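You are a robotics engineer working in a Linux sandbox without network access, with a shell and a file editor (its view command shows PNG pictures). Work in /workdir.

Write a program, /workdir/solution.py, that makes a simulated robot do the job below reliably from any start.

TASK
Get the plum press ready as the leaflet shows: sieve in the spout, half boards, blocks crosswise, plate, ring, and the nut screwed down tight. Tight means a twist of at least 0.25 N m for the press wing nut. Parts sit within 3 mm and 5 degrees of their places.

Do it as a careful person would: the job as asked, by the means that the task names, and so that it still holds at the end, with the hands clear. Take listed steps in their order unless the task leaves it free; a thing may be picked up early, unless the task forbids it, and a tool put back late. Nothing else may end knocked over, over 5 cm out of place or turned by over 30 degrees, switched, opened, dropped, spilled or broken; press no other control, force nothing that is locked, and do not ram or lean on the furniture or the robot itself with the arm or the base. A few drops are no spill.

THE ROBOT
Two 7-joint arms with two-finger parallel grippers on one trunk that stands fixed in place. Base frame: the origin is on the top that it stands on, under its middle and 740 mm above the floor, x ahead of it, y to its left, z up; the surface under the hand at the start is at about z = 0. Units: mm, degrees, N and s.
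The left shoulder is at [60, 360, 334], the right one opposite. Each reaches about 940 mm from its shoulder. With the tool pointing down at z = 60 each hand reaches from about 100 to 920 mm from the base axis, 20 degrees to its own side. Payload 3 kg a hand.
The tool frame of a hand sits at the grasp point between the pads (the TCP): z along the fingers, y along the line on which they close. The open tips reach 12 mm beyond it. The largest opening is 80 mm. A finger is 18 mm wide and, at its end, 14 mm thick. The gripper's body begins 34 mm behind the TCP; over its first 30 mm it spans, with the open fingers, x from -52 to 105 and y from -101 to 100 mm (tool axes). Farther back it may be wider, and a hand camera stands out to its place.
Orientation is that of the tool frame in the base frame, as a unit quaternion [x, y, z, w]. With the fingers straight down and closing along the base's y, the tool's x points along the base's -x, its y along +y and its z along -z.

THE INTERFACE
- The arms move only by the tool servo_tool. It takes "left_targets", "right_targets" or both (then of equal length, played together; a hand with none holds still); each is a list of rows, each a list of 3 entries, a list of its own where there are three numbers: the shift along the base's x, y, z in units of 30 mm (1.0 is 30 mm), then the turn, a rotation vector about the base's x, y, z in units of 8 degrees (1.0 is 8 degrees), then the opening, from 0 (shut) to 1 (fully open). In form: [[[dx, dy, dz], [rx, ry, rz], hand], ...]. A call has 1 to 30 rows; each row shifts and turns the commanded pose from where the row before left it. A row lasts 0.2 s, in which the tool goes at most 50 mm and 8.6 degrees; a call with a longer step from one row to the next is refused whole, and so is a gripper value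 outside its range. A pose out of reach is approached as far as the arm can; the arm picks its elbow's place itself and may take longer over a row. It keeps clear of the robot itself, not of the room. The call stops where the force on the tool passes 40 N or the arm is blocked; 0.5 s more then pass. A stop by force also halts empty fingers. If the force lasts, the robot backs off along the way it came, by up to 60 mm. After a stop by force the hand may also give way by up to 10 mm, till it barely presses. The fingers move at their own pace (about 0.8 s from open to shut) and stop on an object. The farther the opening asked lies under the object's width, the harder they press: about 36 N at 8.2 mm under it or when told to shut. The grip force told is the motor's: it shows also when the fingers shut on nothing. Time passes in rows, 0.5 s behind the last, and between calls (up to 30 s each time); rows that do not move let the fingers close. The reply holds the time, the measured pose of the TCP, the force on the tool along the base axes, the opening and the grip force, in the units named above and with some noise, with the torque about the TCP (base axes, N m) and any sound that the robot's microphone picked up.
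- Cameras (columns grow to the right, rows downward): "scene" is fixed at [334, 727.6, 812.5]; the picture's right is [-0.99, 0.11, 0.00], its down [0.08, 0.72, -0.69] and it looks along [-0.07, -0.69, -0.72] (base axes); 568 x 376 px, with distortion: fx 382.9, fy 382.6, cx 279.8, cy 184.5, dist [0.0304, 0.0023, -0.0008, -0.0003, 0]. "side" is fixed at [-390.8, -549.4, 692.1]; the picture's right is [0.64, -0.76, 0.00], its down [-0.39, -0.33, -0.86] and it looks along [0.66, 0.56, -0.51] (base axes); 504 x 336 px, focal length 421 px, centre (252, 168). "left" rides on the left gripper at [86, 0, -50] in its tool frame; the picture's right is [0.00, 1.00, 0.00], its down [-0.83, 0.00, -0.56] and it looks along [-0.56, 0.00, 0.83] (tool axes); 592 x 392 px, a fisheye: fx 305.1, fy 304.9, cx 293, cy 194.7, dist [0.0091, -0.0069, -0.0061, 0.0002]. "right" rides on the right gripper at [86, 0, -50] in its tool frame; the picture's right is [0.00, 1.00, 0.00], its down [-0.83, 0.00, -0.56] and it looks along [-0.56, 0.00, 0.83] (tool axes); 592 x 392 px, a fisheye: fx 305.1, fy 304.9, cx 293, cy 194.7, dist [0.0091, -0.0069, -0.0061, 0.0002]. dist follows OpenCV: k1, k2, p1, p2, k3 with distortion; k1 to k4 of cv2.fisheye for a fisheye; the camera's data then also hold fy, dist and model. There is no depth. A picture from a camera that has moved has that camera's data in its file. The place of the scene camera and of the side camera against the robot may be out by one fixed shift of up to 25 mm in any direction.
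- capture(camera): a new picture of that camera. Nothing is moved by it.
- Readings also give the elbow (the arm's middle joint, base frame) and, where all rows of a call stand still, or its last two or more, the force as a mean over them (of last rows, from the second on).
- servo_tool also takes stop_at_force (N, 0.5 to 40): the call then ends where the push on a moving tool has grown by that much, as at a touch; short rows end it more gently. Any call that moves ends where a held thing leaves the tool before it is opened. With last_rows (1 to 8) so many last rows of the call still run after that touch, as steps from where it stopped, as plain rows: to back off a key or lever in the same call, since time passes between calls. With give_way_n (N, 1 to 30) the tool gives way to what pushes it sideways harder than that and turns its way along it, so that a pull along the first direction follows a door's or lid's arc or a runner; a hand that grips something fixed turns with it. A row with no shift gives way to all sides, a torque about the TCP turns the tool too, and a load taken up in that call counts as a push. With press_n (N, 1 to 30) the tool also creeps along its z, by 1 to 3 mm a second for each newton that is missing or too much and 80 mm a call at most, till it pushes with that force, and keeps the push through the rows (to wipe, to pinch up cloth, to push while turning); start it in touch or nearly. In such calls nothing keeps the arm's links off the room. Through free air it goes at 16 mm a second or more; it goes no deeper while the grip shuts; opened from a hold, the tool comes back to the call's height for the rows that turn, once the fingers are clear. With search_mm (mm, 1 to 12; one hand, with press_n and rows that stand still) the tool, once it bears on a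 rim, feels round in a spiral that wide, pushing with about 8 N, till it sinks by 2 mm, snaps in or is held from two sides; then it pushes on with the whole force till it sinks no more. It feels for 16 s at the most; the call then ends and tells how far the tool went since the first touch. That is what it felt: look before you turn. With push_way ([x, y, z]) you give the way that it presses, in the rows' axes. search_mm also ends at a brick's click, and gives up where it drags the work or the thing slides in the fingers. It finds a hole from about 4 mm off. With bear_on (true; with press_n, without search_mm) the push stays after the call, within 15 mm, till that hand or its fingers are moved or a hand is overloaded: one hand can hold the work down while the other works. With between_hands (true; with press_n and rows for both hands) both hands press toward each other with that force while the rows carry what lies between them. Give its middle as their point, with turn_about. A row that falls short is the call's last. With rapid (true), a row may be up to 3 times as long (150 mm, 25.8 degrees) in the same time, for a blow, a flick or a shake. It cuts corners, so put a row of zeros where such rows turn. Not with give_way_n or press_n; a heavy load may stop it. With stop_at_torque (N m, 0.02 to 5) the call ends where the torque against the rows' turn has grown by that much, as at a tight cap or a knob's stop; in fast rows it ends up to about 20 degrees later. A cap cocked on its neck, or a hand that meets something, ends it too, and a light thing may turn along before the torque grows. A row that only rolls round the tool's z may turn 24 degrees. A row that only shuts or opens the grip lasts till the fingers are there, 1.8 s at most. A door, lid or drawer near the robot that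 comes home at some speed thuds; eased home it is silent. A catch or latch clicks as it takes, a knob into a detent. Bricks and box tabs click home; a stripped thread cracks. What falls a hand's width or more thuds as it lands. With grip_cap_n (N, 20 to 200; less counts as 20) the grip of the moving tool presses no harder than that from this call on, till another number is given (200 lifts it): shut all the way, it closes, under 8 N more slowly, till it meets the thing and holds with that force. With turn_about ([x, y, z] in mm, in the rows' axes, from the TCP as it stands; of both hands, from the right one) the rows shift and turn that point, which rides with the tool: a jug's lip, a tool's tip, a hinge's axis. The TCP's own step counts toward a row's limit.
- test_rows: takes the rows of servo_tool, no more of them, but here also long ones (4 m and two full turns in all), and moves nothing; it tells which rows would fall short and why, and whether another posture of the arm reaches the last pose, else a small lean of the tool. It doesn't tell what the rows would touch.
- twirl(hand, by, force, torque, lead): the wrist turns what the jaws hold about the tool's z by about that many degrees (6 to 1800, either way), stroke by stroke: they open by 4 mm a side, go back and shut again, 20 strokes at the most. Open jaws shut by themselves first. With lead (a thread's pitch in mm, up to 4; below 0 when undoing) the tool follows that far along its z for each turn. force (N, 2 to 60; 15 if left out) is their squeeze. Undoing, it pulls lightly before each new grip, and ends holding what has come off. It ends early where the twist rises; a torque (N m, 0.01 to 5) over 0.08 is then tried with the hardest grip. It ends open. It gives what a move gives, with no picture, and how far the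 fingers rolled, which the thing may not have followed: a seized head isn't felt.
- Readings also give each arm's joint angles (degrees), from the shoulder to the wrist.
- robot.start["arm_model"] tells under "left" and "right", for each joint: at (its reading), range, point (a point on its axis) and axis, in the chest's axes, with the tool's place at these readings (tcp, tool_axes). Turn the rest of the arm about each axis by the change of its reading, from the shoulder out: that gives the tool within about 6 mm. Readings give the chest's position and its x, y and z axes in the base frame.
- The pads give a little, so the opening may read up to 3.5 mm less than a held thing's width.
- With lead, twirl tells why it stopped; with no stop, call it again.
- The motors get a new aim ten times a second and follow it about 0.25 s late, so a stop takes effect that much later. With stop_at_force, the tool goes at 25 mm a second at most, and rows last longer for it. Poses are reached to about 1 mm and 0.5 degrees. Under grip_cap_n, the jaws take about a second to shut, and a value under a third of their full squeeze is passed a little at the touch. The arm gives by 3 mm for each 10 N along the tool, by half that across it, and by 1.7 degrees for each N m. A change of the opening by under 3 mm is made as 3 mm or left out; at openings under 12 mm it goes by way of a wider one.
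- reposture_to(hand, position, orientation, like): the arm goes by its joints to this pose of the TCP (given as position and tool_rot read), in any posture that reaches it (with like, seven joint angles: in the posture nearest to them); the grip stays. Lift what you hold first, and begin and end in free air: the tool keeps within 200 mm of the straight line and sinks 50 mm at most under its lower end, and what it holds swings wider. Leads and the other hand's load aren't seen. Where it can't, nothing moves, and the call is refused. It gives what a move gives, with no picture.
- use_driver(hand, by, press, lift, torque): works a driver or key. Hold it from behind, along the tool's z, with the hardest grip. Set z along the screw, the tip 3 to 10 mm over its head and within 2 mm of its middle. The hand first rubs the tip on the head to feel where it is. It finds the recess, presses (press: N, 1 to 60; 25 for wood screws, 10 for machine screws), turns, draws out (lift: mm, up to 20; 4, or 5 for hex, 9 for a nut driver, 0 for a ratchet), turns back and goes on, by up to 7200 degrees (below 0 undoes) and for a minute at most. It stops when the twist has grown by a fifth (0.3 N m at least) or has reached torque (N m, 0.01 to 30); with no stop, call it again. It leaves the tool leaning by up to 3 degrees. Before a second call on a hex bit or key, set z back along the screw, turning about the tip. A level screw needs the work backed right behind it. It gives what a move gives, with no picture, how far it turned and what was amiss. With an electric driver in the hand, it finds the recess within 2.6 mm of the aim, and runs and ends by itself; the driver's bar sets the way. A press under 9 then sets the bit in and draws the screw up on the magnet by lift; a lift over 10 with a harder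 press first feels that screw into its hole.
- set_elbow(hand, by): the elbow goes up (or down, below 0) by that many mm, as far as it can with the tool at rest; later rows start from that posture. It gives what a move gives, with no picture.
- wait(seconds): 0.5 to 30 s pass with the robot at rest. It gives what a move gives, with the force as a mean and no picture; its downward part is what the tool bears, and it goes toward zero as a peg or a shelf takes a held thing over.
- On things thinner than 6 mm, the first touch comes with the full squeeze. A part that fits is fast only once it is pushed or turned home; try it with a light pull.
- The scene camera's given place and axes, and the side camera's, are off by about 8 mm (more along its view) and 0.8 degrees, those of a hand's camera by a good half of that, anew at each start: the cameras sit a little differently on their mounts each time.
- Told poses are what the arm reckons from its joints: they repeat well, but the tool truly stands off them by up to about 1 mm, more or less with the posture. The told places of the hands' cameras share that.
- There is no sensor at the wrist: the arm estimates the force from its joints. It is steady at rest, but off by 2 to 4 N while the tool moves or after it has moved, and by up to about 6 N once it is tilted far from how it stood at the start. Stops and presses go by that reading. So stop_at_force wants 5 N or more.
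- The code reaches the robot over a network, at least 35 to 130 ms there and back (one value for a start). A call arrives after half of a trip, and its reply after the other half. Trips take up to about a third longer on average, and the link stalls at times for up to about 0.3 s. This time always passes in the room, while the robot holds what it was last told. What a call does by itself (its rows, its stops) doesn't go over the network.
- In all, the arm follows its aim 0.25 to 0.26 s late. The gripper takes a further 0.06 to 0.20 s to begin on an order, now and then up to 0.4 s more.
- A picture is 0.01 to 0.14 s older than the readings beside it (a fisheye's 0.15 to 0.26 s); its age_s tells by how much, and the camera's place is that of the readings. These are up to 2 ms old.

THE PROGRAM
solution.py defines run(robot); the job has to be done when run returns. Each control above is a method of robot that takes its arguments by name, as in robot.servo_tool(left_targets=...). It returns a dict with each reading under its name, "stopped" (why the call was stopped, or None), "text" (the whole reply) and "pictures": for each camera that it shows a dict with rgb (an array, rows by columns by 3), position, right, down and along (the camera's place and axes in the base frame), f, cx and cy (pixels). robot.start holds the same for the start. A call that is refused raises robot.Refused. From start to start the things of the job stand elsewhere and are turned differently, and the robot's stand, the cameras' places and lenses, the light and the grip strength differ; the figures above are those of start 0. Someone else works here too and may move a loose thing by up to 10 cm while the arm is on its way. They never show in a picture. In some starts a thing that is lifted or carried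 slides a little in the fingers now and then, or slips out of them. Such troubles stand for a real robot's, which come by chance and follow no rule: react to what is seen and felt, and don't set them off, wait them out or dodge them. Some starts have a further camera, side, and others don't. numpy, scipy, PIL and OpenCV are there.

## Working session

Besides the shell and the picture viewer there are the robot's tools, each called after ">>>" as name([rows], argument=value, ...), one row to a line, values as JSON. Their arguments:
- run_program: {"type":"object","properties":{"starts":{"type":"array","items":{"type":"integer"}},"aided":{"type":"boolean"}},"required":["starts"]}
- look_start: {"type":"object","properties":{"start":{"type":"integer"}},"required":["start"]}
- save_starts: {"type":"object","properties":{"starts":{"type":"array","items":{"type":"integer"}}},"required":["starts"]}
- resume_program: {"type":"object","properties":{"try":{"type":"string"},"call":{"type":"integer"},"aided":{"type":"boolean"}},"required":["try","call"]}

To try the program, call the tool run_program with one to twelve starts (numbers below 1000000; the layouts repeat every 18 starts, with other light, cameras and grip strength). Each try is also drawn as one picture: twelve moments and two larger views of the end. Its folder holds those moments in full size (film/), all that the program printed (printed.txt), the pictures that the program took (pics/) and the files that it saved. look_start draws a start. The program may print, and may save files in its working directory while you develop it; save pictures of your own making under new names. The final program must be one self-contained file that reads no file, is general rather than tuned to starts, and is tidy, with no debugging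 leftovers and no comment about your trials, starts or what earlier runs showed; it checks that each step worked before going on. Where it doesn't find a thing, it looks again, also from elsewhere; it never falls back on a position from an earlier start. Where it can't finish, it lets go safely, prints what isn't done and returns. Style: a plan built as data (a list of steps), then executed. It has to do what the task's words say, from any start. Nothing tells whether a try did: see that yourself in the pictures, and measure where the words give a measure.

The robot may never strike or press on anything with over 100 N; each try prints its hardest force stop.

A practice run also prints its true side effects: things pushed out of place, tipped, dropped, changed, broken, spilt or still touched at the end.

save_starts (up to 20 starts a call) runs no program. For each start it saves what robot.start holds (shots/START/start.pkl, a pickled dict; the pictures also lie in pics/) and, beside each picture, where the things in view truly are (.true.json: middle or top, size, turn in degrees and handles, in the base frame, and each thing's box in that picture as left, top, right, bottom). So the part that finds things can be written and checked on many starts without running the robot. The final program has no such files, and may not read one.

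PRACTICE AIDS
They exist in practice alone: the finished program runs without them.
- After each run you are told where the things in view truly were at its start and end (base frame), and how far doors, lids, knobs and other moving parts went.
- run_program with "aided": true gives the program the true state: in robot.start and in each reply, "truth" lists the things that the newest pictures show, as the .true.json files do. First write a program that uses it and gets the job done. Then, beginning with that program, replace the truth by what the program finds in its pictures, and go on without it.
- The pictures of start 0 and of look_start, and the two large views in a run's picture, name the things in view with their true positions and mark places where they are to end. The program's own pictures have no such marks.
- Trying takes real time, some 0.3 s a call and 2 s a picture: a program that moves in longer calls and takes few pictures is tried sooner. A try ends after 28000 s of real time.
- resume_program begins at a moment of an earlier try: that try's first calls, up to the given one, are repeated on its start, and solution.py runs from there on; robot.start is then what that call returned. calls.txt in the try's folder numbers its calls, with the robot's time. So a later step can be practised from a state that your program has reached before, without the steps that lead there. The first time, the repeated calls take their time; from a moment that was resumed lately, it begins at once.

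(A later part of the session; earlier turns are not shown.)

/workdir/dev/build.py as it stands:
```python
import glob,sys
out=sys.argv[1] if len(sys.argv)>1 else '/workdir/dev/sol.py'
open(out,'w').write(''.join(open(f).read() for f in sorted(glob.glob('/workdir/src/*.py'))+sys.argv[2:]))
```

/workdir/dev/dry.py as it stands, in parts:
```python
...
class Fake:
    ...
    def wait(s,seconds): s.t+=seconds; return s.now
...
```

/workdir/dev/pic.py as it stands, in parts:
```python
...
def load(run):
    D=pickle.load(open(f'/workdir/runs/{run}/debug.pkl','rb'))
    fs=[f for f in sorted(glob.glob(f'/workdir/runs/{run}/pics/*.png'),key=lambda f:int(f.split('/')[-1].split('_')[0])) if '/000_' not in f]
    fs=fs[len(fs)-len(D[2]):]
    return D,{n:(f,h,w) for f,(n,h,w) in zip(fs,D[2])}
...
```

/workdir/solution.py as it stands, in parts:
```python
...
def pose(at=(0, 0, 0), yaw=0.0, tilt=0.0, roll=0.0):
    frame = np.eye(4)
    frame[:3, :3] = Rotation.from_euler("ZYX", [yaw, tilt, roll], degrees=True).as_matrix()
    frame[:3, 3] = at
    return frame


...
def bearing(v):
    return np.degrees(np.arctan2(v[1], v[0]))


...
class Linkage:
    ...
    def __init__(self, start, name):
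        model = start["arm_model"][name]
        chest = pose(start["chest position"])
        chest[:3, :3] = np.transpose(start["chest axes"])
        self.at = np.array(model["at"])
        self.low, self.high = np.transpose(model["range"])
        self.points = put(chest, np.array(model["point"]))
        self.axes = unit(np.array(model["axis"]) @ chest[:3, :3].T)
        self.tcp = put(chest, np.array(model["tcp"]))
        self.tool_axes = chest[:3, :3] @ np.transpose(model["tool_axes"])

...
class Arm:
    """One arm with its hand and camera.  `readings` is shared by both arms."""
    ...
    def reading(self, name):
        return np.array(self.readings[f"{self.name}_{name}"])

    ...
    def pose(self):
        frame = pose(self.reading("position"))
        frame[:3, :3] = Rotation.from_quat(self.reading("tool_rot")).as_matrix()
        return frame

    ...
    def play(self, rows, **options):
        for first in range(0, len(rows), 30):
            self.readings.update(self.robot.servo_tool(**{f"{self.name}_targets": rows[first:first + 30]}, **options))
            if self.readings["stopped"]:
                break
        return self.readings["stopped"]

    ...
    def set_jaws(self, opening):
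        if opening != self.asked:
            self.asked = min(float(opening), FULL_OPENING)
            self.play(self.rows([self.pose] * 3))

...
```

View /workdir/start0/pics/000_scene.png

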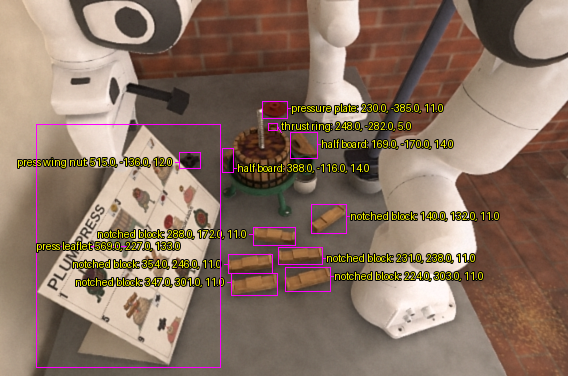

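```bash
cd /workdir && for s in 0 1 2 3 4 7; do echo "== $s"; grep -E "STOPPED|SETBACK|SOUND|GRASP" runs/012_start$s/debug.txt | cut -c1-170 | head -50; done
```

```text
== 0
[57 71]   GRASP sieve 44 right [280.  34.  34. -64.  38.   0.] skew 0 slant 0 cost 8.2 hold [ 0.3 -0.1 34.5]
[75 99]   STOPPED servo_tool stopped in row 13 (right hand): the force on the tool changed by as much as was asked; the commanded pose now lies on the row's line, as far 
[84 122]   GRASP board 14 left [592. -55.  31. -18.  38.   0.] skew 0 slant 0 cost 11.3 hold [ 36.5 -13.3  31. ]
[122 180]   GRASP board 14 right [213.  56.  30. -91.  52.   0.] skew 36 slant 1 cost 18.1 hold [ 36.5 -16.9  30.5]
[133 192] SETBACK Setback('the board was not caught')
[136 205]   GRASP board 14 right [214.  63.  30. -99.  52.   0.] skew 0 slant 1 cost 16.0 hold [ 36.5 -16.9  30.5]
[165 253]   GRASP block 36 left [314. -21.  33. -66.  25.   0.] skew 0 slant 0 cost 10.4 hold [-0.   3.1 32.7]
[192 294]   GRASP block 24 left [316. -10.  23.  14.  38.   0.] skew 0 slant 0 cost 10.5 hold [22.8  0.  23. ]
[209 315]   STOPPED servo_tool stopped in row 9 (left hand): the force on the tool changed by as much as was asked; the commanded pose now lies on the row's line, as far 
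[216 331]   GRASP block 24 left [202. -15.  22.  24.  52.  -0.] skew 0 slant 0 cost 8.6 hold [30.9  0.  22.5]
[246 375]   GRASP block 24 left [242. -31.  23.  30.  45.   0.] skew 0 slant 0 cost 10.4 hold [37.1  0.  22.8]
[252 381] SETBACK Setback('the block is not where it was')
[254 386]   GRASP block 24 left [272. -13.  23.  12.  30.  -0.] skew 0 slant 0 cost 7.8 hold [25.2  0.  22.9]
[281 426]   GRASP block 36 left [239. -71.  33.  14.  25.   0.] skew 0 slant 0 cost 9.1 hold [ 0.   3.1 32.7]
[305 464]   GRASP block 36 left [297. -40.  33. -65. -25.   0.] skew 0 slant 0 cost 9.8 hold [-0.   3.1 32.7]
[331 502]   GRASP plate 36 right [176.  -8.  23. -22.  52.   0.] skew 0 slant 0 cost 4.6 hold [ 3.4 -2.  23. ]
[361 543]   GRASP ring 34 right [205.  23.  16.  -8.  40.  -0.] skew 0 slant 0 cost 5.4 hold [ 0.8  0.2 16.5]
[381 566]   STOPPED servo_tool stopped in row 13 (right hand): the force on the tool changed by as much as was asked; the commanded pose now lies on the row's line, as fa
[382 570] SETBACK Setback('the ring did not go in')
[394 578]   STOPPED servo_tool stopped in row 13 (right hand): the force on the tool changed by as much as was asked; the commanded pose now lies on the row's line, as fa
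[395 583] SETBACK Setback('the ring did not go in')
[401 586]   STOPPED servo_tool stopped in row 13 (right hand): the force on the tool changed by as much as was asked; the commanded pose now lies on the row's line, as fa
[402 592] SETBACK Setback('the ring did not go in')
[418 612]   GRASP nut 58 right [502.  26.  18. -19.  10.  -0.] skew 0 slant 0 cost 4.2 hold [-6.8  0.  18.4]
[435 630]   STOPPED servo_tool stopped in row 8 (right hand): the force on the tool changed by as much as was asked; the commanded pose now lies on the row's line, as far
[448 767]   STOPPED twirl the grip shut on nothing
== 1
[57 76]   GRASP sieve 44 right [625.  33.  34. -33.  30.   0.] skew 0 slant 0 cost 9.1 hold [-1.8  0.  34.4]
[81 100]   STOPPED servo_tool stopped in row 13 (right hand): the force on the tool changed by as much as was asked; the commanded pose now lies on the row's line, as far
[89 120]   GRASP board 38 right [441.  43.  31. -52.  45.   0.] skew 0 slant 0 cost 7.3 hold [38.6  0.  30.8]
[109 144]   STOPPED servo_tool stopped in row 8 (right hand): the force on the tool changed by as much as was asked; the commanded pose now lies on the row's line, as far
[117 170]   GRASP board 38 right [387.  73.  31. 106. -30.   0.] skew -12 slant 0 cost 14.0 hold [34.7  0.  30.9]
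[138 199]   STOPPED servo_tool stopped in row 8 (right hand): the force on the tool changed by as much as was asked; the commanded pose now lies on the row's line, as far
[147 218]   GRASP block 6 left [297.  23.  33.  67.  25.  -0.] skew 0 slant 0 cost 9.8 hold [-49.   -3.1  32.7]
[151 221]   STOPPED servo_tool stopped in row 7 (left hand): the force on the tool changed by as much as was asked; the commanded pose now lies on the row's line, as far 
[175 264]   GRASP block 24 left [176.  33.  23. -33.  45.   0.] skew 0 slant 0 cost 11.5 hold [24.6  0.  22.8]
[199 301]   GRASP block 36 left [354.  -9.  33.  57.  25.  -0.] skew 0 slant 0 cost 7.8 hold [ 0.   3.1 32.7]
[205 307]   STOPPED servo_tool stopped in row 3 (left hand): the held thing left the tool; the commanded pose is now the measured one
[209 313] SETBACK Setback('the block slipped out of the hand')
[212 321]   GRASP block 36 left [354.  -9.  33.  57.  25.  -0.] skew 0 slant 0 cost 7.8 hold [ 0.   3.1 32.7]
[218 327]   STOPPED servo_tool stopped in row 2 (left hand): the force on the tool passed its limit at 40 N (the readings are from after the stop); the commanded pose is 
[222 332] SETBACK Setback('the block slipped out of the hand')
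[225 341]   GRASP block 36 left [351.  -9.  33.  57.  25.  -0.] skew 0 slant 0 cost 7.7 hold [ 0.   3.1 32.7]
[231 346]   STOPPED servo_tool stopped in row 3 (left hand): the held thing left the tool; the commanded pose is now the measured one
[235 352] SETBACK Setback('the block slipped out of the hand')
[238 360]   GRASP block 36 left [350.  -8.  33.  57.  25.   0.] skew 0 slant 0 cost 7.7 hold [ 0.   3.1 32.7]
[244 366]   STOPPED servo_tool stopped in row 3 (left hand): the held thing left the tool; the commanded pose is now the measured one
[248 372] SETBACK Setback('the block slipped out of the hand')
[251 380]   GRASP block 36 left [350.  -8.  33.  57.  25.  -0.] skew 0 slant 0 cost 7.7 hold [ 0.   3.1 32.7]
[257 386]   STOPPED servo_tool stopped in row 3 (left hand): the held thing left the tool; the commanded pose is now the measured one
[261 392] SETBACK Setback('the block slipped out of the hand')
[264 399]   GRASP block 36 left [349.  -8.  33.  57.  25.   0.] skew 0 slant 0 cost 7.7 hold [ 0.   3.1 32.7]
[270 405]   STOPPED servo_tool stopped in row 3 (left hand): the held thing left the tool; the commanded pose is now the measured one
[274 411] SETBACK Setback('the block slipped out of the hand')
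[277 419]   GRASP block 36 left [347.  -8.  33.  57.  25.   0.] skew 0 slant 0 cost 7.5 hold [ 0.   3.1 32.7]
[283 425]   STOPPED servo_tool stopped in row 3 (left hand): the held thing left the tool; the commanded pose is now the measured one
[287 430] SETBACK Setback('the block slipped out of the hand')
[290 439]   GRASP block 36 left [343.  -8.  33.  57.  25.   0.] skew 0 slant 0 cost 7.3 hold [ 0.   3.1 32.7]
[296 445]   STOPPED servo_tool stopped in row 3 (left hand): the held thing left the tool; the commanded pose is now the measured one
[300 450] SETBACK Setback('the block slipped out of the hand')
== 2
[57 68]   GRASP sieve 44 right [467.  14.  34. -14.  30.   0.] skew 0 slant 0 cost 7.4 hold [-1.8  0.  34.4]
[72 88]   STOPPED servo_tool stopped in row 13 (right hand): the force on the tool changed by as much as was asked; the commanded pose now lies on the row's line, as far 
[80 107]   GRASP board 38 right [201.  35.  31. -26.  45.   0.] skew 0 slant 0 cost 5.5 hold [38.6  0.  30.8]
[100 130]   STOPPED servo_tool stopped in row 8 (right hand): the force on the tool changed by as much as was asked; the commanded pose now lies on the row's line, as far
[107 142]   GRASP board 38 right [364.  35.  30. -48.  52.   0.] skew 0 slant 0 cost 10.6 hold [40.4  0.  30.5]
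[113 148]   STOPPED servo_tool stopped in row 5 (right hand): the held thing left the tool; the commanded pose is now the measured one
[117 153] SETBACK Setback('the board slipped out of the hand')
[120 158]   GRASP board 38 right [366.  35.  30. -52.  52.   0.] skew 0 slant 0 cost 9.5 hold [40.4  0.  30.5]
[141 187]   STOPPED servo_tool stopped in row 8 (right hand): the force on the tool changed by as much as was asked; the commanded pose now lies on the row's line, as far
[150 208]   GRASP block 6 left [322. -12.  33. -74.  25.   0.] skew 0 slant 0 cost 9.9 hold [-49.    3.1  32.7]
[177 247]   GRASP block 24 left [329. -26.  23.  13.  38.  -0.] skew 0 slant 0 cost 11.8 hold [-22.8   0.   23. ]
[201 282]   GRASP block 24 left [175. -12.  22.  52.  52.  -0.] skew 0 slant 0 cost 10.3 hold [50.9  0.  22.5]
[227 323]   GRASP block 24 left [204. -50.  23.  57.  38.   0.] skew 0 slant 0 cost 12.4 hold [27.3  0.  23. ]
[255 382]   GRASP block 36 left [250. -72.  32.   1.  12.   0.] skew 0 slant 1 cost 13.4 hold [ 0.   6.3 31.6]
[261 387]   STOPPED servo_tool stopped in row 5 (left hand): the held thing left the tool; the commanded pose is now the measured one
[265 394] SETBACK Setback('the block slipped out of the hand')
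[268 416]   GRASP block 36 left [253. -72.  33.  22.  25.  -0.] skew 12 slant 0 cost 12.6 hold [-0.   3.1 32.7]
[295 463]   GRASP block 24 left [410. -38.  23.  54.  45.   0.] skew 12 slant 0 cost 13.5 hold [44.1  0.  22.8]
[305 471]   STOPPED servo_tool stopped in row 18 (left hand): the held thing left the tool; the commanded pose is now the measured one
[305 502] SETBACK Setback('the left arm was held up: stopped in row 18 (left hand): the held thing left the tool; the commanded pose is now the measured one')
[311 510] SETBACK Setback('the block slipped out of the hand')
[314 518]   GRASP block 24 left [367. -15.  22.  28.  20.  -0.] skew 0 slant 0 cost 8.3 hold [22.6  0.  22.4]
[320 523] SETBACK Setback('the block is not where it was')
[322 529]   GRASP block 24 left [281.  -9.  23.  23.  38.  -0.] skew 0 slant 0 cost 7.6 hold [27.3  0.  23. ]
[348 564]   GRASP plate 36 right [187.  -7.  23. -23.  52.   0.] skew 0 slant 0 cost 5.1 hold [ 3.4 -2.  23. ]
[362 579]   STOPPED servo_tool stopped in row 24 (right hand): the force on the tool changed by as much as was asked; the commanded pose now lies on the row's line, as fa
[369 596]   GRASP ring 34 right [285.  -2.  16.   2.  30.   0.] skew 0 slant 0 cost 4.9 hold [-1.8  0.  16.4]
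[393 628]   GRASP nut 58 right [482.  32.  19. -49.  20.   0.] skew 0 slant 0 cost 7.0 hold [ 0.   4.4 19.4]
[410 646]   STOPPED servo_tool stopped in row 8 (right hand): the force on the tool changed by as much as was asked; the commanded pose now lies on the row's line, as far
[423 785]   STOPPED twirl the grip shut on nothing
== 3
[57 71]   GRASP sieve 44 right [420.  11.  34. -11.  30.   0.] skew 0 slant 0 cost 8.0 hold [-1.8  0.  34.4]
[75 92]   STOPPED servo_tool stopped in row 13 (right hand): the force on the tool changed by as much as was asked; the commanded pose now lies on the row's line, as far 
[83 109]   GRASP board 38 right [191.  30.  31.  -0.  45.   0.] skew 0 slant 0 cost 6.2 hold [38.6  0.  30.8]
[103 133]   STOPPED servo_tool stopped in row 8 (right hand): the force on the tool changed by as much as was asked; the commanded pose now lies on the row's line, as far
[110 152]   GRASP board 14 right [ 340.   28.   30. -117.   52.   -0.] skew 24 slant 0 cost 14.5 hold [ 36.5 -16.9  30.5]
[140 202]   GRASP block 6 left [364. -25.  33. -46.  25.   0.] skew 0 slant 0 cost 10.0 hold [49.   3.1 32.7]
[167 242]   GRASP block 24 left [325. -10.  22.  34.  20.   0.] skew 0 slant 0 cost 9.9 hold [22.6  0.  22.4]
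[184 262]   STOPPED servo_tool stopped in row 9 (left hand): the force on the tool changed by as much as was asked; the commanded pose now lies on the row's line, as far 
[192 282]   GRASP block 36 left [438. -32.  32. -63.  12.  -0.] skew 0 slant 0 cost 8.9 hold [ 0.   6.3 31.6]
[209 302]   STOPPED servo_tool stopped in row 5 (left hand): the held thing left the tool; the commanded pose is now the measured one
[210 305] SETBACK Setback('the block did not go in')
[270 375] SETBACK Setback('the block slipped out of the hand')
[279 385]   GRASP block 24 left [249. -42.  23.  33.  38.   0.] skew 0 slant 0 cost 10.1 hold [-27.3   0.   23. ]
[302 410]   STOPPED servo_tool stopped in row 3 (left hand): the force on the tool changed by as much as was asked; the commanded pose now lies on the row's line, as far 
[303 412] SETBACK Setback('the block did not go in')
[311 418]   STOPPED servo_tool stopped in row 16 (left hand): the force on the tool changed by as much as was asked; the commanded pose now lies on the row's line, as far
[312 424] SETBACK Setback('the block met something on its way')
[321 433]   STOPPED servo_tool stopped in row 3 (left hand): the force on the tool changed by as much as was asked; the commanded pose now lies on the row's line, as far 
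[322 435] SETBACK Setback('the block did not go in')
[334 447]   STOPPED servo_tool stopped in row 3 (left hand): the force on the tool changed by as much as was asked; the commanded pose now lies on the row's line, as far 
[335 449] SETBACK Setback('the block did not go in')
[347 461]   STOPPED servo_tool stopped in row 3 (left hand): the force on the tool changed by as much as was asked; the commanded pose now lies on the row's line, as far 
[348 463] SETBACK Setback('the block did not go in')
[357 473]   STOPPED servo_tool stopped in row 3 (left hand): the force on the tool changed by as much as was asked; the commanded pose now lies on the row's line, as far 
[358 475] SETBACK Setback('the block did not go in')
== 4
[57 74]   GRASP sieve 44 right [466.  17.  34.  13.  20.  -0.] skew 0 slant 0 cost 7.9 hold [-3.8 -2.2 33.9]
[67 82]   SOUND ['heard: thud']
[67 82]   STOPPED servo_tool stopped in row 14 (right hand): the held thing left the tool; the commanded pose is now the measured one
[67 86] SETBACK Setback('the right arm was held up: stopped in row 14 (right hand): the held thing left the tool; the commanded pose is now the measured one')
[121 158] SETBACK Setback('the sieve slipped out of the hand')
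[124 165]   GRASP sieve 44 right [604.  36.  34.  -6.  38.  -0.] skew 0 slant 0 cost 8.5 hold [ 0.3  0.1 34.5]
[174 220] SETBACK Setback('the sieve is not where it was')
[176 225]   GRASP sieve 44 right [604.  36.  34.  -6.  38.  -0.] skew 0 slant 0 cost 8.5 hold [ 0.3  0.1 34.5]
[226 283] SETBACK Setback('the sieve is not where it was')
[228 289]   GRASP sieve 44 right [604.  36.  34.  -6.  38.  -0.] skew 0 slant 0 cost 8.5 hold [ 0.3  0.1 34.5]
[278 344] SETBACK Setback('the sieve is not where it was')
[280 351]   GRASP sieve 44 right [603.  36.  34.  -6.  38.  -0.] skew 0 slant 0 cost 8.5 hold [ 0.3  0.1 34.5]
[330 408] SETBACK Setback('the sieve is not where it was')
[332 414]   GRASP sieve 44 right [604.  36.  34.  -6.  38.  -0.] skew 0 slant 0 cost 8.5 hold [ 0.3  0.1 34.5]
[382 470] SETBACK Setback('the sieve is not where it was')
[384 477]   GRASP sieve 44 right [604.  36.  34.  -6.  38.  -0.] skew 0 slant 0 cost 8.5 hold [ 0.3  0.1 34.5]
[434 530] SETBACK Setback('the sieve is not where it was')
== 7
[57 76]   GRASP sieve 44 right [429.  28.  34.  17.  20.  -0.] skew 0 slant 0 cost 8.0 hold [-3.1 -3.1 33.9]
[82 117]   GRASP board 38 right [538.  43.  31. -52.  45.   0.] skew 0 slant 0 cost 7.2 hold [38.6  0.  30.8]
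[99 140]   STOPPED servo_tool stopped in row 8 (right hand): the force on the tool changed by as much as was asked; the commanded pose now lies on the row's line, as far 
[106 160]   GRASP board 14 right [ 391.   75.   30. -133.   52.    0.] skew 0 slant 0 cost 15.8 hold [ 36.5 -16.9  30.5]
[136 209]   GRASP block 6 left [393.  20.  33.  89.  25.   0.] skew 0 slant 0 cost 10.1 hold [49.  -3.1 32.7]
[150 222] SETBACK Setback('the block is not where it was')
[152 228]   GRASP block 6 left [375.   6.  33.  88.  25.   0.] skew 0 slant 0 cost 10.2 hold [49.  -3.1 32.7]
[173 257]   STOPPED servo_tool stopped in row 9 (left hand): the force on the tool changed by as much as was asked; the commanded pose now lies on the row's line, as far 
[180 274]   GRASP block 6 left [454.  17.  33. -88. -25.  -0.] skew 0 slant 0 cost 12.9 hold [49.  -3.1 32.7]
[188 282] SETBACK Setback('the block is not to be seen in the hand')
[192 289] SETBACK Setback('the block is not to be seen in the hand')
[207 303]   STOPPED servo_tool stopped in row 9 (left hand): the force on the tool changed by as much as was asked; the commanded pose now lies on the row's line, as far 
[214 320]   GRASP block 24 left [215.  10.  22. -11.  52.   0.] skew 0 slant 0 cost 12.3 hold [50.9  0.  22.5]
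[241 379]   GRASP block 6 left [307. -12.  33. -97. -25.   0.] skew 0 slant 0 cost 14.6 hold [49.   3.1 32.7]
[268 420]   GRASP block 6 left [268.  -8.  33.  83.  25.   0.] skew 0 slant 0 cost 11.8 hold [-49.    3.1  32.7]
[297 466] SETBACK Setback('no block is within reach')
[299 466] SETBACK Setback('no block is within reach')
[301 466] SETBACK Setback('no block is within reach')
[303 466] SETBACK Setback('no block is within reach')
[305 466] SETBACK Setback('no block is within reach')
[307 466] SETBACK Setback('no block is within reach')
[309 466] SETBACK Setback('no block is within reach')
[311 466] SETBACK Setback('no block is within reach')
```

```bash
cd /workdir && tail -22 runs/012_start0/debug.txt | cut -c1-420; tail -15 runs/012_start0/calls.txt | cut -c1-300
```

```text
[433 629]    fit nut in hand 0.75 moved [0.  0.1 0.2 0.1 0.1 0.1] at [300.4   0.3 294.4]  pic 433
[433 629]    fit press  0.91 moved [ 0.   0.6 -0.1  0.   0.  -0.1] at [300.3   0.6  -0.1]  pic 433
[435 630]   STOPPED servo_tool stopped in row 8 (right hand): the force on the tool changed by as much as was asked; the commanded pose now lies on the row's line, as far along as the tool got
[435 632]   slide right err [ 0.2  0.3  0.6 -0.   0.   0.1] F [-1.2 -0.3 -0.7] w 57.8 stopped in row 8 (right hand): the force on the tool changed by as much as was asked; the commanded pose now lies on the row's line, as far along as the tool got
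[436 634]   jaws 65.8 -> 65.8 F [-1.2 -1.2  2.3]
[439 636]    fit nut  0.78 moved [-0.3  0.  -0.9  0.   0.   0. ] at [300.2   0.9 273.5]  pic 439
[439 636]    fit press  0.88 moved [-0.1  0.3 -0.2  0.   0.  -0. ] at [300.2   0.3  -0.2]  pic 439
[439 636]   ERROR nut [1.4 0.1] [-0.   0.6 -1.3]
[439 636] STEP nut screwed down tight
[442 639]   jaws 71.0 -> 70.8 F [-1.7  0.2  1.1]
[442 639]   travel right [433.  56. 336.  34.  -0.   0.] err [-0.1 -0.4  0.8  0.  -0.3 -0. ] q [ 35. -22.  20. 139.   8.  61. -40.]
[444 640]    fit nut  0.80 moved [-0.   0.4  0.1  0.1 -0.1  0.1] at [300.2   1.3 273.6]  pic 444
[444 640]    fit press  0.89 moved [-0.1  0.7 -0.3  0.   0.  -0.1] at [300.2   0.8  -0.3]  pic 444
[445 643]   slide right err [-0.2  0.3 -1.2  0.  -0.3 -0.1] F [-0.8  0.5  0. ] w 70.8 None
[446 643]   twirl {'hand': 'right', 'by': 1080, 'force': 20, 'torque': 0.4, 'lead': 2.0} {'stopped': None, 'right_position': [300.0, -0.2, 283.1], 'right_wrist_force': [0.1, -0.7, -1.2], 'right_torque': [0.18, 0.1, 0.12], 'right_width': 73.0, 'fingers rolled': 1070.0, 'strokes': 7} t: 705.7
[447 706]   twirl {'hand': 'right', 'by': 1080, 'force': 20, 'torque': 0.4, 'lead': 2.0} {'stopped': None, 'right_position': [299.7, 0.4, 278.6], 'right_wrist_force': [-0.3, 2.2, -0.8], 'right_torque': [-0.32, 0.15, 0.14], 'right_width': 73.0, 'fingers rolled': 900.0, 'strokes': 6} t: 767.3
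[448 767]   twirl {'hand': 'right', 'by': 1080, 'force': 20, 'torque': 0.4, 'lead': 2.0} {'stopped': 'the grip shut on nothing', 'right_position': [299.7, 0.2, 274.0], 'right_wrist_force': [-2.2, 2.0, -0.5], 'right_torque': [-0.1, -0.18, 0.07], 'right_width': 32.5, 'fingers rolled': 233.0, 'strokes': 3} t: 807.7
[448 767]   STOPPED twirl the grip shut on nothing
[449 809]   jaws 71.0 -> 70.5 F [-2.1  2.  -0.5]
[450 811] STEP hands clear
[452 815]   travel right [279. -14. 400.  14.  25.   0.] err [-0.5 -0.1 -0.9  0.3 -0.  -0.2] q [ -7. -34.  -3. 139.  -6. 100.  -9.]
[452 815] END cpu 79
438 636.4 s wait
439 636.5 s capture
440 637.0 s test_rows
441 638.0 s servo_tool
442 639.2 s servo_tool
443 640.3 s wait
444 640.4 s capture
445 643.2 s servo_tool
446 705.7 s twirl
447 767.3 s twirl
448 807.7 s twirl
449 809.1 s servo_tool
450 810.7 s servo_tool
451 810.9 s test_rows
452 815.3 s servo_tool
```

```bash
cd /workdir && python - <<'E'
import pickle
s=pickle.load(open('shots/0/start.pkl','rb'))
print(s['arm_model']['right']['range'], s['arm_model']['left']['range'])
E
cat > dev/exp_tight.py <<'E'

def run(robot):
    np.set_printoptions(precision=2, suppress=True, linewidth=200)
    readings = dict(robot.start)
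    import pickle
    class R:
        start = dict(robot.start, arm_model=ARM_MODEL)
        def __getattr__(s, n): return getattr(robot, n)
    arm = Arm(R(), readings, "right"); arm.asked = 71.0
    def show(tag):
        print(tag, 't', round(readings['t']), 'z', arm.pose[2, 3].round(1), 'yaw', round(bearing(arm.pose[:, 0]), 1), 'q7', arm.reading('joint angles')[6], 'w', arm.width, 'F', arm.reading('wrist_force'), 'T', arm.reading('torque'), (readings['stopped'] or '')[:90], [l for l in readings['text'].split('\n') if 'hear' in l])
    def roll(angle, sink, step=24, **o):
        n = int(np.ceil(abs(angle) / step))
        return arm.play([[[0, 0, -sink / n / 30], [0, 0, -angle / n / 8], arm.asked / 80]] * n, **o)
    show('start')
    roll(-90, 0, 22.5); show('back')
    for k in range(9):
        arm.set_jaws(0); show('shut')
        stop = roll(270, 1.5, 15, stop_at_torque=0.3); show('turned')
        if stop: break
        arm.set_jaws(69); roll(-270, 0, 22.5)
    readings.update(robot.wait(seconds=1)); show('wait')
    arm.set_jaws(69); show('open')
    readings.update(robot.wait(seconds=1)); show('wait')
    r = robot.twirl(hand='right', by=90, force=30, torque=0.45, lead=2.0); readings.update(r); show('twirl'); print(r['text'])
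E
python - <<'E'
import pickle
s=pickle.load(open('/workdir/shots/0/start.pkl','rb'))
open('/workdir/tmp/model.py','w').write('\nARM_MODEL = '+repr(s['arm_model'])+'\n')
E
python dev/build.py solution.py tmp/model.py dev/exp_tight.py
```

```text
[[-164.0, 164.0], [-99.0, 99.0], [-164.0, 164.0], [6.0, 174.0], [-164.0, 164.0], [-33.0, 179.0], [-209.0, 119.0]] [[-164.0, 164.0], [-99.0, 99.0], [-164.0, 164.0], [6.0, 174.0], [-164.0, 164.0], [-33.0, 179.0], [-209.0, 119.0]]
```

>>> resume_program(try="012_start0", call=445)

```text
start 0: the program ran to its end; ended at 683 s after 15 calls; force stops 0; side effects: none; picture: runs/013_start0/film.png
truly, at the start (base frame, mm): half board middle [169.0, -170.0, 14.0], turned -71.0 degrees; half board middle [388.0, -116.0, 14.0], turned -73.0 degrees; notched block middle [140.0, 132.0, 11.0], turned 33.0 degrees; notched block middle [231.0, 238.0, 11.0], turned 0.0 degrees; notched block middle [224.0, 303.0, 11.0], turned 9.0 degrees; notched block middle [288.0, 172.0, 11.0], turned -15.0 degrees; notched block middle [354.0, 246.0, 11.0], turned 3.0 degrees; notched block middle [347.0, 301.0, 11.0], turned 3.0 degrees; pressure plate middle [230.0, -385.0, 11.0], turned -112.0 degrees; thrust ring middle [248.0, -282.0, 5.0], turned -82.0 degrees; juice sieve middle [291.0, -204.0, 15.0], turned -81.0 degrees; press wing nut middle [515.0, -136.0, 12.0], turned -83.0 degrees; press leaflet middle [569.0, 227.0, 133.0], turned -104.0 degrees
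truly, at the end (base frame, mm): half board middle [269.0, 0.0, 178.0], turned 91.0 degrees; half board middle [332.0, -1.0, 178.0], turned -90.0 degrees; notched block middle [300.0, -32.0, 223.0], turned 0.0 degrees; notched block middle [268.0, 0.0, 206.0], turned -90.0 degrees; notched block middle [332.0, -1.0, 206.0], turned -90.0 degrees; notched block middle [299.0, 32.0, 223.0], turned 0.0 degrees; notched block middle [301.0, -33.0, 189.0], turned 0.0 degrees; notched block middle [300.0, 32.0, 189.0], turned 0.0 degrees; pressure plate middle [300.0, 0.0, 244.0], turned -21.0 degrees; thrust ring middle [300.0, 0.0, 259.0], turned -40.0 degrees; juice sieve middle [183.0, 0.0, 99.0], turned 85.0 degrees; press wing nut middle [300.0, 0.0, 283.0], turned 46.0 degrees; enamel beaker middle [183.0, 0.0, 26.0], turned -90.0 degrees; press leaflet middle [569.0, 227.0, 133.0], turned -104.0 degrees
start t 643 z 289.4 yaw -90.0 q7 -39.3 w 70.8 F [-0.8  0.5  0. ] T [ 0.01 -0.04  0.15]  []
back t 645 z 289.8 yaw 0.5 q7 -126.5 w 70.8 F [-1.2 -0.2 -0.3] T [-0.02  0.08  0.06]  []
shut t 646 z 289.9 yaw 0.3 q7 -126.3 w 57.8 F [-1.4 -4.5  0.6] T [0.   0.19 0.04]  []
turned t 652 z 288.2 yaw 90.5 q7 118.5 w 58.0 F [ -8.4 -10.6   9.6] T [ 0.08 -0.59  0.17]  []
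shut t 658 z 287.6 yaw 0.2 q7 -129.3 w 57.8 F [ 1.  -1.8  1.8] T [-0.16  0.5   0.16]  []
turned t 662 z 286.1 yaw 90.3 q7 115.9 w 57.8 F [-9.5 -8.8  7. ] T [-0.3  -0.66  0.19]  []
shut t 669 z 286.2 yaw 0.2 q7 -130.4 w 57.8 F [ 0.5 -3.3 -0.1] T [ 0.02  0.23 -0.07]  []
turned t 671 z 286.0 yaw -44.0 q7 -88.1 w 57.8 F [ 0.2  0.3 -1.6] T [-0.05  0.27  0.23] stopped in row 4 (right hand): the torque grew by the amount asked; the commanded pose is  []
wait t 672 z 286.0 yaw -44.2 q7 -88.0 w 57.8 F [ 0.4  0.6 -1.6] T [-0.02  0.28  0.24]  []
open t 673 z 286.0 yaw -44.2 q7 -88.0 w 68.8 F [ 0.4  0.8 -1.8] T [-0.03  0.28  0.2 ]  []
wait t 675 z 286.0 yaw -44.2 q7 -88.0 w 68.8 F [ 0.3  0.8 -1.7] T [-0.04  0.28  0.2 ]  []
twirl t 682 z 285.3 yaw -134.4 q7 -0.3 w 72.8 F [-0.2  1.2 -0.3] T [-0.23  0.13  0.01]  []
t: 682.5
left_position: [329.6, 429.6, 400.4]
left_tool_rot: [-0.003, 0.976, -0.002, -0.216]
left_wrist_force: [-0.7, -0.2, -0.1]
left_mean force: [-0.59, 0.1, -0.19]
left_torque: [0.05, 0.09, -0.03]
left_width: 44.2
left_grasp_force: 0.1
left_joint angles: [-9.4, -34.1, -1.3, 138.7, -4.8, 100.0, -9.7]
left_elbow: [-48.1, 344.0, 642.0]
right_position: [299.6, 0.0, 285.3]
right_tool_rot: [-0.388, 0.922, 0.001, 0.0]
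right_wrist_force: [-0.2, 1.2, -0.3]
right_mean force: [-0.09, 1.07, -0.11]
right_torque: [-0.23, 0.13, 0.01]
right_width: 72.8
right_grasp_force: 0.0
right_joint angles: [20.9, -19.9, 34.6, 143.6, 14.1, 53.9, -0.3]
right_elbow: [2.1, -332.1, 654.1]
chest position: [-0.2, -0.3, 334.0]
chest axes: [[1.0, 0.0, 0.0], [0.0, 1.0, 0.0], [0.0, 0.0, 1.0]]
fingers rolled: 90.0
strokes: 2
```

```bash
cd /workdir && tail -3 runs/013_start0/calls.txt && python - <<'E'
s=open('dev/exp_tight.py').read()
i=s.index("    show('start')")
s=s[:i]+'''    show('start'); arm.asked = 69.0
    roll(-90, 0, 22.5); show('back')
    for k in range(6):
        arm.set_jaws(0); show('shut')
        stop = roll(180, 1.0, 15, stop_at_torque=0.7); show('turned')
        if stop: break
        arm.set_jaws(69); roll(-180, 0, 22.5)
    for k in range(2):
        arm.set_jaws(0); show('shut')
        for j in range(12):
            stop = roll(15, 1 / 12, 5, stop_at_torque=0.5); show('  small')
            if stop or arm.reading('torque')[2] > 0.7: break
        else:
            arm.set_jaws(69); roll(-180, 0, 22.5); continue
        break
    readings.update(robot.wait(seconds=1)); show('wait')
    arm.set_jaws(69); show('open')
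    r = robot.twirl(hand='right', by=90, force=30, torque=0.45, lead=2.0); readings.update(r); show('twirl'); print(r['text'].split('chest axes')[1], r['stopped'])
'''
open('dev/exp_tight.py','w').write(s)
E
python dev/build.py solution.py tmp/model.py dev/exp_tight.py
```

```text
458 673.4 s servo_tool
459 675.0 s wait
460 682.5 s twirl
```

>>> resume_program(try="013_start0", call=460)

```text
start 0: the program ran to its end; ended at 793 s after 57 calls; force stops 0; side effects: none; picture: runs/014_start0/film.png
truly, at the start (base frame, mm): half board middle [169.0, -170.0, 14.0], turned -71.0 degrees; half board middle [388.0, -116.0, 14.0], turned -73.0 degrees; notched block middle [140.0, 132.0, 11.0], turned 33.0 degrees; notched block middle [231.0, 238.0, 11.0], turned 0.0 degrees; notched block middle [224.0, 303.0, 11.0], turned 9.0 degrees; notched block middle [288.0, 172.0, 11.0], turned -15.0 degrees; notched block middle [354.0, 246.0, 11.0], turned 3.0 degrees; notched block middle [347.0, 301.0, 11.0], turned 3.0 degrees; pressure plate middle [230.0, -385.0, 11.0], turned -112.0 degrees; thrust ring middle [248.0, -282.0, 5.0], turned -82.0 degrees; juice sieve middle [291.0, -204.0, 15.0], turned -81.0 degrees; press wing nut middle [515.0, -136.0, 12.0], turned -83.0 degrees; press leaflet middle [569.0, 227.0, 133.0], turned -104.0 degrees
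truly, at the end (base frame, mm): half board middle [269.0, 0.0, 178.0], turned 91.0 degrees; half board middle [332.0, -1.0, 178.0], turned -90.0 degrees; notched block middle [300.0, -32.0, 223.0], turned 0.0 degrees; notched block middle [268.0, 0.0, 206.0], turned -90.0 degrees; notched block middle [332.0, 0.0, 206.0], turned -90.0 degrees; notched block middle [299.0, 32.0, 223.0], turned 0.0 degrees; notched block middle [301.0, -33.0, 189.0], turned 0.0 degrees; notched block middle [300.0, 32.0, 189.0], turned 0.0 degrees; pressure plate middle [300.0, 0.0, 244.0], turned -21.0 degrees; thrust ring middle [300.0, 0.0, 259.0], turned -40.0 degrees; juice sieve middle [183.0, 0.0, 99.0], turned 85.0 degrees; press wing nut middle [300.0, 0.0, 276.0], turned -42.0 degrees; enamel beaker middle [183.0, 0.0, 26.0], turned -90.0 degrees; press leaflet middle [569.0, 227.0, 133.0], turned -104.0 degrees
q7 -26.7 w 58.0 F [ 0.9 -0.3 -0.3] T [-0.17  0.3   0.11]  []
  small t 742 z 277.9 yaw -119.0 q7 -12.8 w 58.0 F [ 2.2 -0.8  0.2] T [-0.08  0.62 -0.01]  []
  small t 743 z 277.8 yaw -134.1 q7 1.6 w 58.0 F [ 1.2  0.4 -2.6] T [-0.28  0.24  0.09]  []
  small t 744 z 277.8 yaw -149.3 q7 15.3 w 58.0 F [-0.1  2.  -1.6] T [0.15 0.22 0.11]  []
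  small t 746 z 277.7 yaw -163.9 q7 29.0 w 58.0 F [-0.1 -0.2 -0.1] T [0.01 0.35 0.27]  []
  small t 747 z 277.6 yaw -179.2 q7 43.4 w 58.0 F [ 0.8  0.8 -1.8] T [0.05 0.38 0.25]  []
  small t 748 z 277.5 yaw 165.7 q7 57.3 w 58.0 F [ 1.1  0.3 -3.5] T [-0.14  0.05  0.36]  []
  small t 750 z 277.5 yaw 150.8 q7 71.2 w 58.0 F [-0.1  0.3 -1.8] T [-0.05  0.18  0.35]  []
  small t 751 z 277.4 yaw 136.0 q7 84.9 w 58.0 F [-0.2  0.6 -3.7] T [-0.07  0.02  0.05]  []
shut t 757 z 278.2 yaw -44.3 q7 -84.2 w 58.0 F [0.1 0.3 0.1] T [ 0.66 -0.52  0.07]  []
  small t 758 z 278.0 yaw -59.2 q7 -69.9 w 58.0 F [ 3.2  5.3 -1.2] T [-0.33  0.27  0.13]  []
  small t 759 z 277.9 yaw -74.2 q7 -55.6 w 58.0 F [-1.3  1.7  4. ] T [-0.46  0.91  0.06]  []
  small t 760 z 277.8 yaw -89.2 q7 -41.2 w 57.8 F [0.1 2.7 0.8] T [-0.39  0.53  0.09]  []
  small t 762 z 277.8 yaw -104.4 q7 -26.6 w 57.8 F [-2.4 -1.8  0.5] T [0.12 0.31 0.19]  []
  small t 763 z 277.7 yaw -119.1 q7 -12.8 w 57.8 F [ 2.3  2.7 -1.3] T [ 0.04 -0.24  0.07]  []
  small t 764 z 277.6 yaw -134.3 q7 1.7 w 57.8 F [2.6 1.6 0.4] T [ 0.16 -0.1   0.13]  []
  small t 765 z 277.8 yaw -149.3 q7 15.9 w 57.8 F [ 2.8  2.2 -1. ] T [-0.15 -0.02  0.02]  []
  small t 766 z 277.7 yaw -164.0 q7 29.8 w 57.8 F [1.7 2.8 0.3] T [-0.2  -0.05 -0.01]  []
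  small t 768 z 277.7 yaw -179.3 q7 43.4 w 57.8 F [-1.5 -0.7  0.8] T [ 0.08 -0.32  0.07]  []
  small t 770 z 277.6 yaw 165.8 q7 57.4 w 57.8 F [-1.8  1.6 -0.8] T [0.   0.03 0.2 ]  []
  small t 771 z 277.5 yaw 150.8 q7 71.3 w 57.8 F [-0.6  1.3 -3.5] T [-0.21 -0.17  0.05]  []
  small t 772 z 277.5 yaw 135.7 q7 85.2 w 57.8 F [-1.8 -0.7 -4.5] T [ 0.83 -0.64 -0.04]  []
wait t 778 z 278.8 yaw -44.2 q7 -84.2 w 68.8 F [ 0.2  0.9 -1.2] T [-0.16  0.18  0.13]  []
open t 778 z 278.8 yaw -44.2 q7 -84.2 w 68.8 F [ 0.2  0.9 -1.2] T [-0.16  0.18  0.13]  []
twirl t 793 z 277.9 yaw -131.9 q7 -0.3 w 72.8 F [-2.2 -0.8 -0.4] T [ 0.07  0.01 -0.07] the twist at the wrist rose to the torque asked for []
: [[1.0, 0.0, 0.0], [0.0, 1.0, 0.0], [0.0, 0.0, 1.0]]
fingers rolled: 62.0
strokes: 3
stopped: the twist at the wrist rose to the torque asked for the twist at the wrist rose to the torque asked for
```

```bash
cd /workdir && cut -c1-200 runs/014_start0/printed.txt | head -34
```

```text
start t 682 z 285.3 yaw -134.4 q7 -0.3 w 72.8 F [-0.2  1.2 -0.3] T [-0.23  0.13  0.01]  []
back t 684 z 285.7 yaw -43.7 q7 -85.9 w 68.8 F [-1.3  0.2 -1.5] T [-0.04  0.02  0.12]  []
shut t 686 z 285.5 yaw -44.0 q7 -85.6 w 57.8 F [-1.2 -0.4 -0.7] T [0.03 0.03 0.15]  []
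turned t 689 z 284.4 yaw 135.3 q7 83.7 w 57.8 F [-6.8 -3.2  4.7] T [ 0.23 -0.55  0.22]  []
shut t 694 z 284.2 yaw -44.0 q7 -85.2 w 58.0 F [-0.9  1.3 -1.1] T [-0.09 -0.09  0.02]  []
turned t 698 z 283.3 yaw 135.6 q7 83.7 w 58.0 F [-1.8  2.4  0.5] T [-0.05 -0.09  0.  ]  []
shut t 703 z 282.9 yaw -44.0 q7 -85.1 w 58.0 F [-1.   0.4 -1.2] T [0.1  0.03 0.06]  []
turned t 706 z 282.0 yaw 135.5 q7 84.4 w 58.0 F [0.6 1.5 2.5] T [-0.16  0.05  0.11]  []
shut t 711 z 281.9 yaw -44.2 q7 -84.5 w 58.0 F [-0.5  1.5  0.7] T [-0.21  0.03  0.08]  []
turned t 714 z 280.9 yaw 135.8 q7 83.7 w 58.0 F [-1.3  0.1  0.6] T [-0.09 -0.05  0.22]  []
shut t 719 z 280.7 yaw -44.0 q7 -85.1 w 58.0 F [0.  1.2 0.5] T [-0.06  0.14 -0.05]  []
turned t 722 z 279.8 yaw 135.6 q7 84.7 w 58.0 F [ 0.8  3.7 -0.6] T [-0.06  0.23  0.1 ]  []
shut t 727 z 279.6 yaw -44.0 q7 -84.9 w 58.0 F [ 0.2  0.3 -0.6] T [-0.07  0.08  0.08]  []
turned t 730 z 278.5 yaw 135.5 q7 85.0 w 58.0 F [-3.1 -1.5  4.1] T [-0.36  0.    0.27]  []
shut t 736 z 278.2 yaw -44.2 q7 -84.4 w 58.0 F [-3.1 -2.9  4.1] T [-0.29  0.12  0.12]  []
  small t 737 z 278.1 yaw -59.0 q7 -70.2 w 58.0 F [-3.  -2.3 -0.4] T [ 0.38 -0.55  0.08]  []
  small t 738 z 278.0 yaw -74.4 q7 -55.4 w 58.0 F [-2.6 -2.4  3.5] T [-0.19  0.34  0.22]  []
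  small t 739 z 278.1 yaw -89.0 q7 -41.3 w 58.0 F [-1.9 -1.1  0. ] T [ 0.18 -0.42  0.13]  []
  small t 740 z 278.0 yaw -104.4 q7 -26.7 w 58.0 F [ 0.9 -0.3 -0.3] T [-0.17  0.3   0.11]  []
  small t 742 z 277.9 yaw -119.0 q7 -12.8 w 58.0 F [ 2.2 -0.8  0.2] T [-0.08  0.62 -0.01]  []
  small t 743 z 277.8 yaw -134.1 q7 1.6 w 58.0 F [ 1.2  0.4 -2.6] T [-0.28  0.24  0.09]  []
  small t 744 z 277.8 yaw -149.3 q7 15.3 w 58.0 F [-0.1  2.  -1.6] T [0.15 0.22 0.11]  []
  small t 746 z 277.7 yaw -163.9 q7 29.0 w 58.0 F [-0.1 -0.2 -0.1] T [0.01 0.35 0.27]  []
  small t 747 z 277.6 yaw -179.2 q7 43.4 w 58.0 F [ 0.8  0.8 -1.8] T [0.05 0.38 0.25]  []
  small t 748 z 277.5 yaw 165.7 q7 57.3 w 58.0 F [ 1.1  0.3 -3.5] T [-0.14  0.05  0.36]  []
  small t 750 z 277.5 yaw 150.8 q7 71.2 w 58.0 F [-0.1  0.3 -1.8] T [-0.05  0.18  0.35]  []
  small t 751 z 277.4 yaw 136.0 q7 84.9 w 58.0 F [-0.2  0.6 -3.7] T [-0.07  0.02  0.05]  []
shut t 757 z 278.2 yaw -44.3 q7 -84.2 w 58.0 F [0.1 0.3 0.1] T [ 0.66 -0.52  0.07]  []
  small t 758 z 278.0 yaw -59.2 q7 -69.9 w 58.0 F [ 3.2  5.3 -1.2] T [-0.33  0.27  0.13]  []
  small t 759 z 277.9 yaw -74.2 q7 -55.6 w 58.0 F [-1.3  1.7  4. ] T [-0.46  0.91  0.06]  []
  small t 760 z 277.8 yaw -89.2 q7 -41.2 w 57.8 F [0.1 2.7 0.8] T [-0.39  0.53  0.09]  []
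  small t 762 z 277.8 yaw -104.4 q7 -26.6 w 57.8 F [-2.4 -1.8  0.5] T [0.12 0.31 0.19]  []
  small t 763 z 277.7 yaw -119.1 q7 -12.8 w 57.8 F [ 2.3  2.7 -1.3] T [ 0.04 -0.24  0.07]  []
  small t 764 z 277.6 yaw -134.3 q7 1.7 w 57.8 F [2.6 1.6 0.4] T [ 0.16 -0.1   0.13]  []
```

View /workdir/runs/014_start0/film.png

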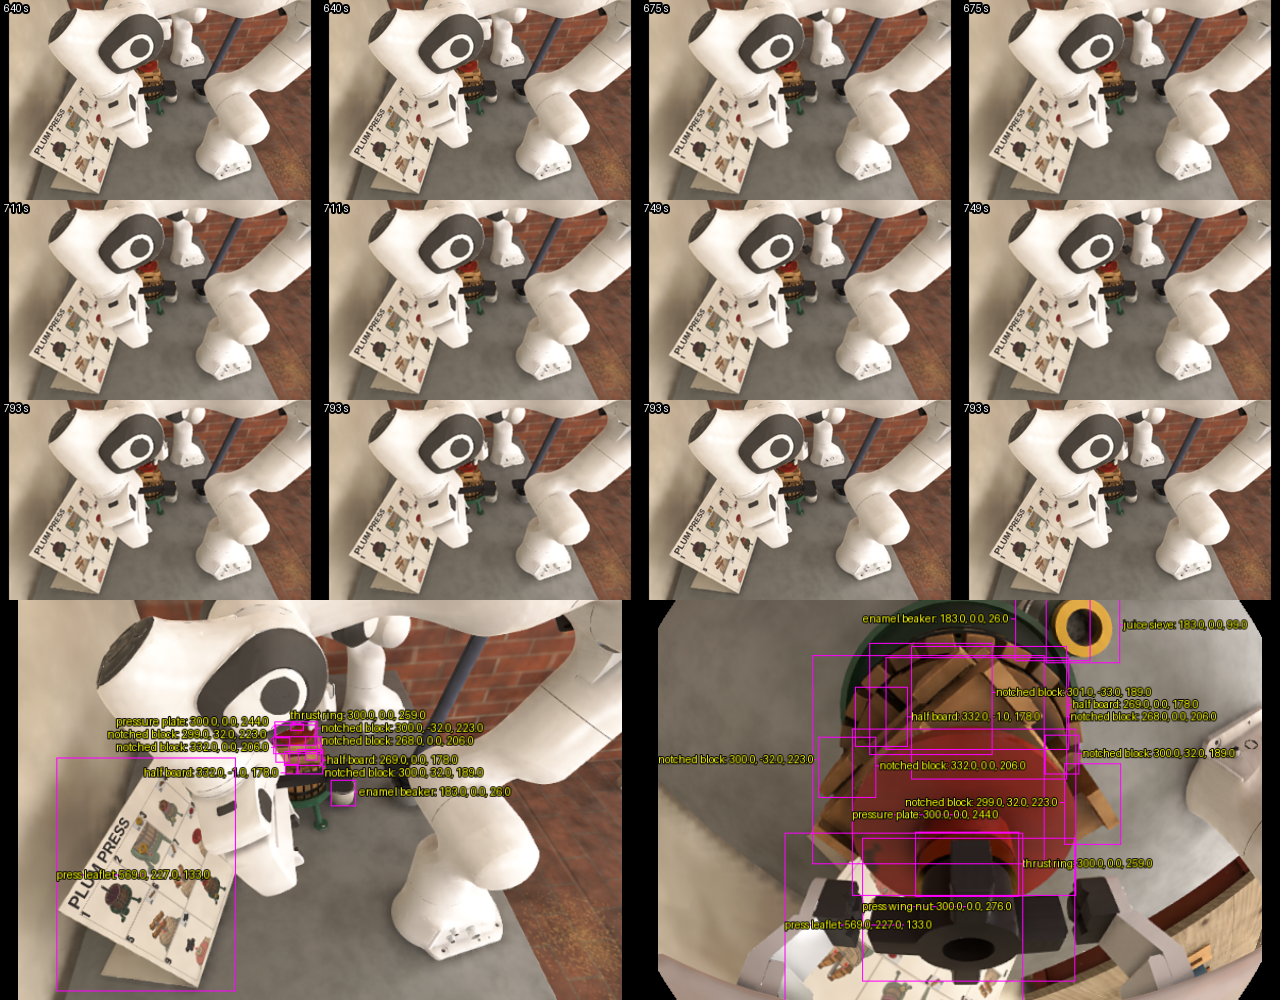

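```bash
cd /workdir && tail -2 runs/014_start0/calls.txt && python - <<'E'
s=open('dev/exp_tight.py').read()
i=s.index("    show('start')")
s=s[:i]+'''    show('start'); arm.asked = 72.8
    readings.update(robot.wait(seconds=1)); show('wait')
    arm.set_jaws(0); show('shut')
    for j in range(14):
        stop = roll(2 if j < 6 else 5, 0, 5); show('  small')
        if arm.reading('torque')[2] > 2.5 or arm.width < 55: break
    arm.set_jaws(69); show('open')
'''
open('dev/exp_tight.py','w').write(s)
E
python dev/build.py solution.py tmp/model.py dev/exp_tight.py
```

```text
516 778.4 s wait
517 793.2 s twirl
```

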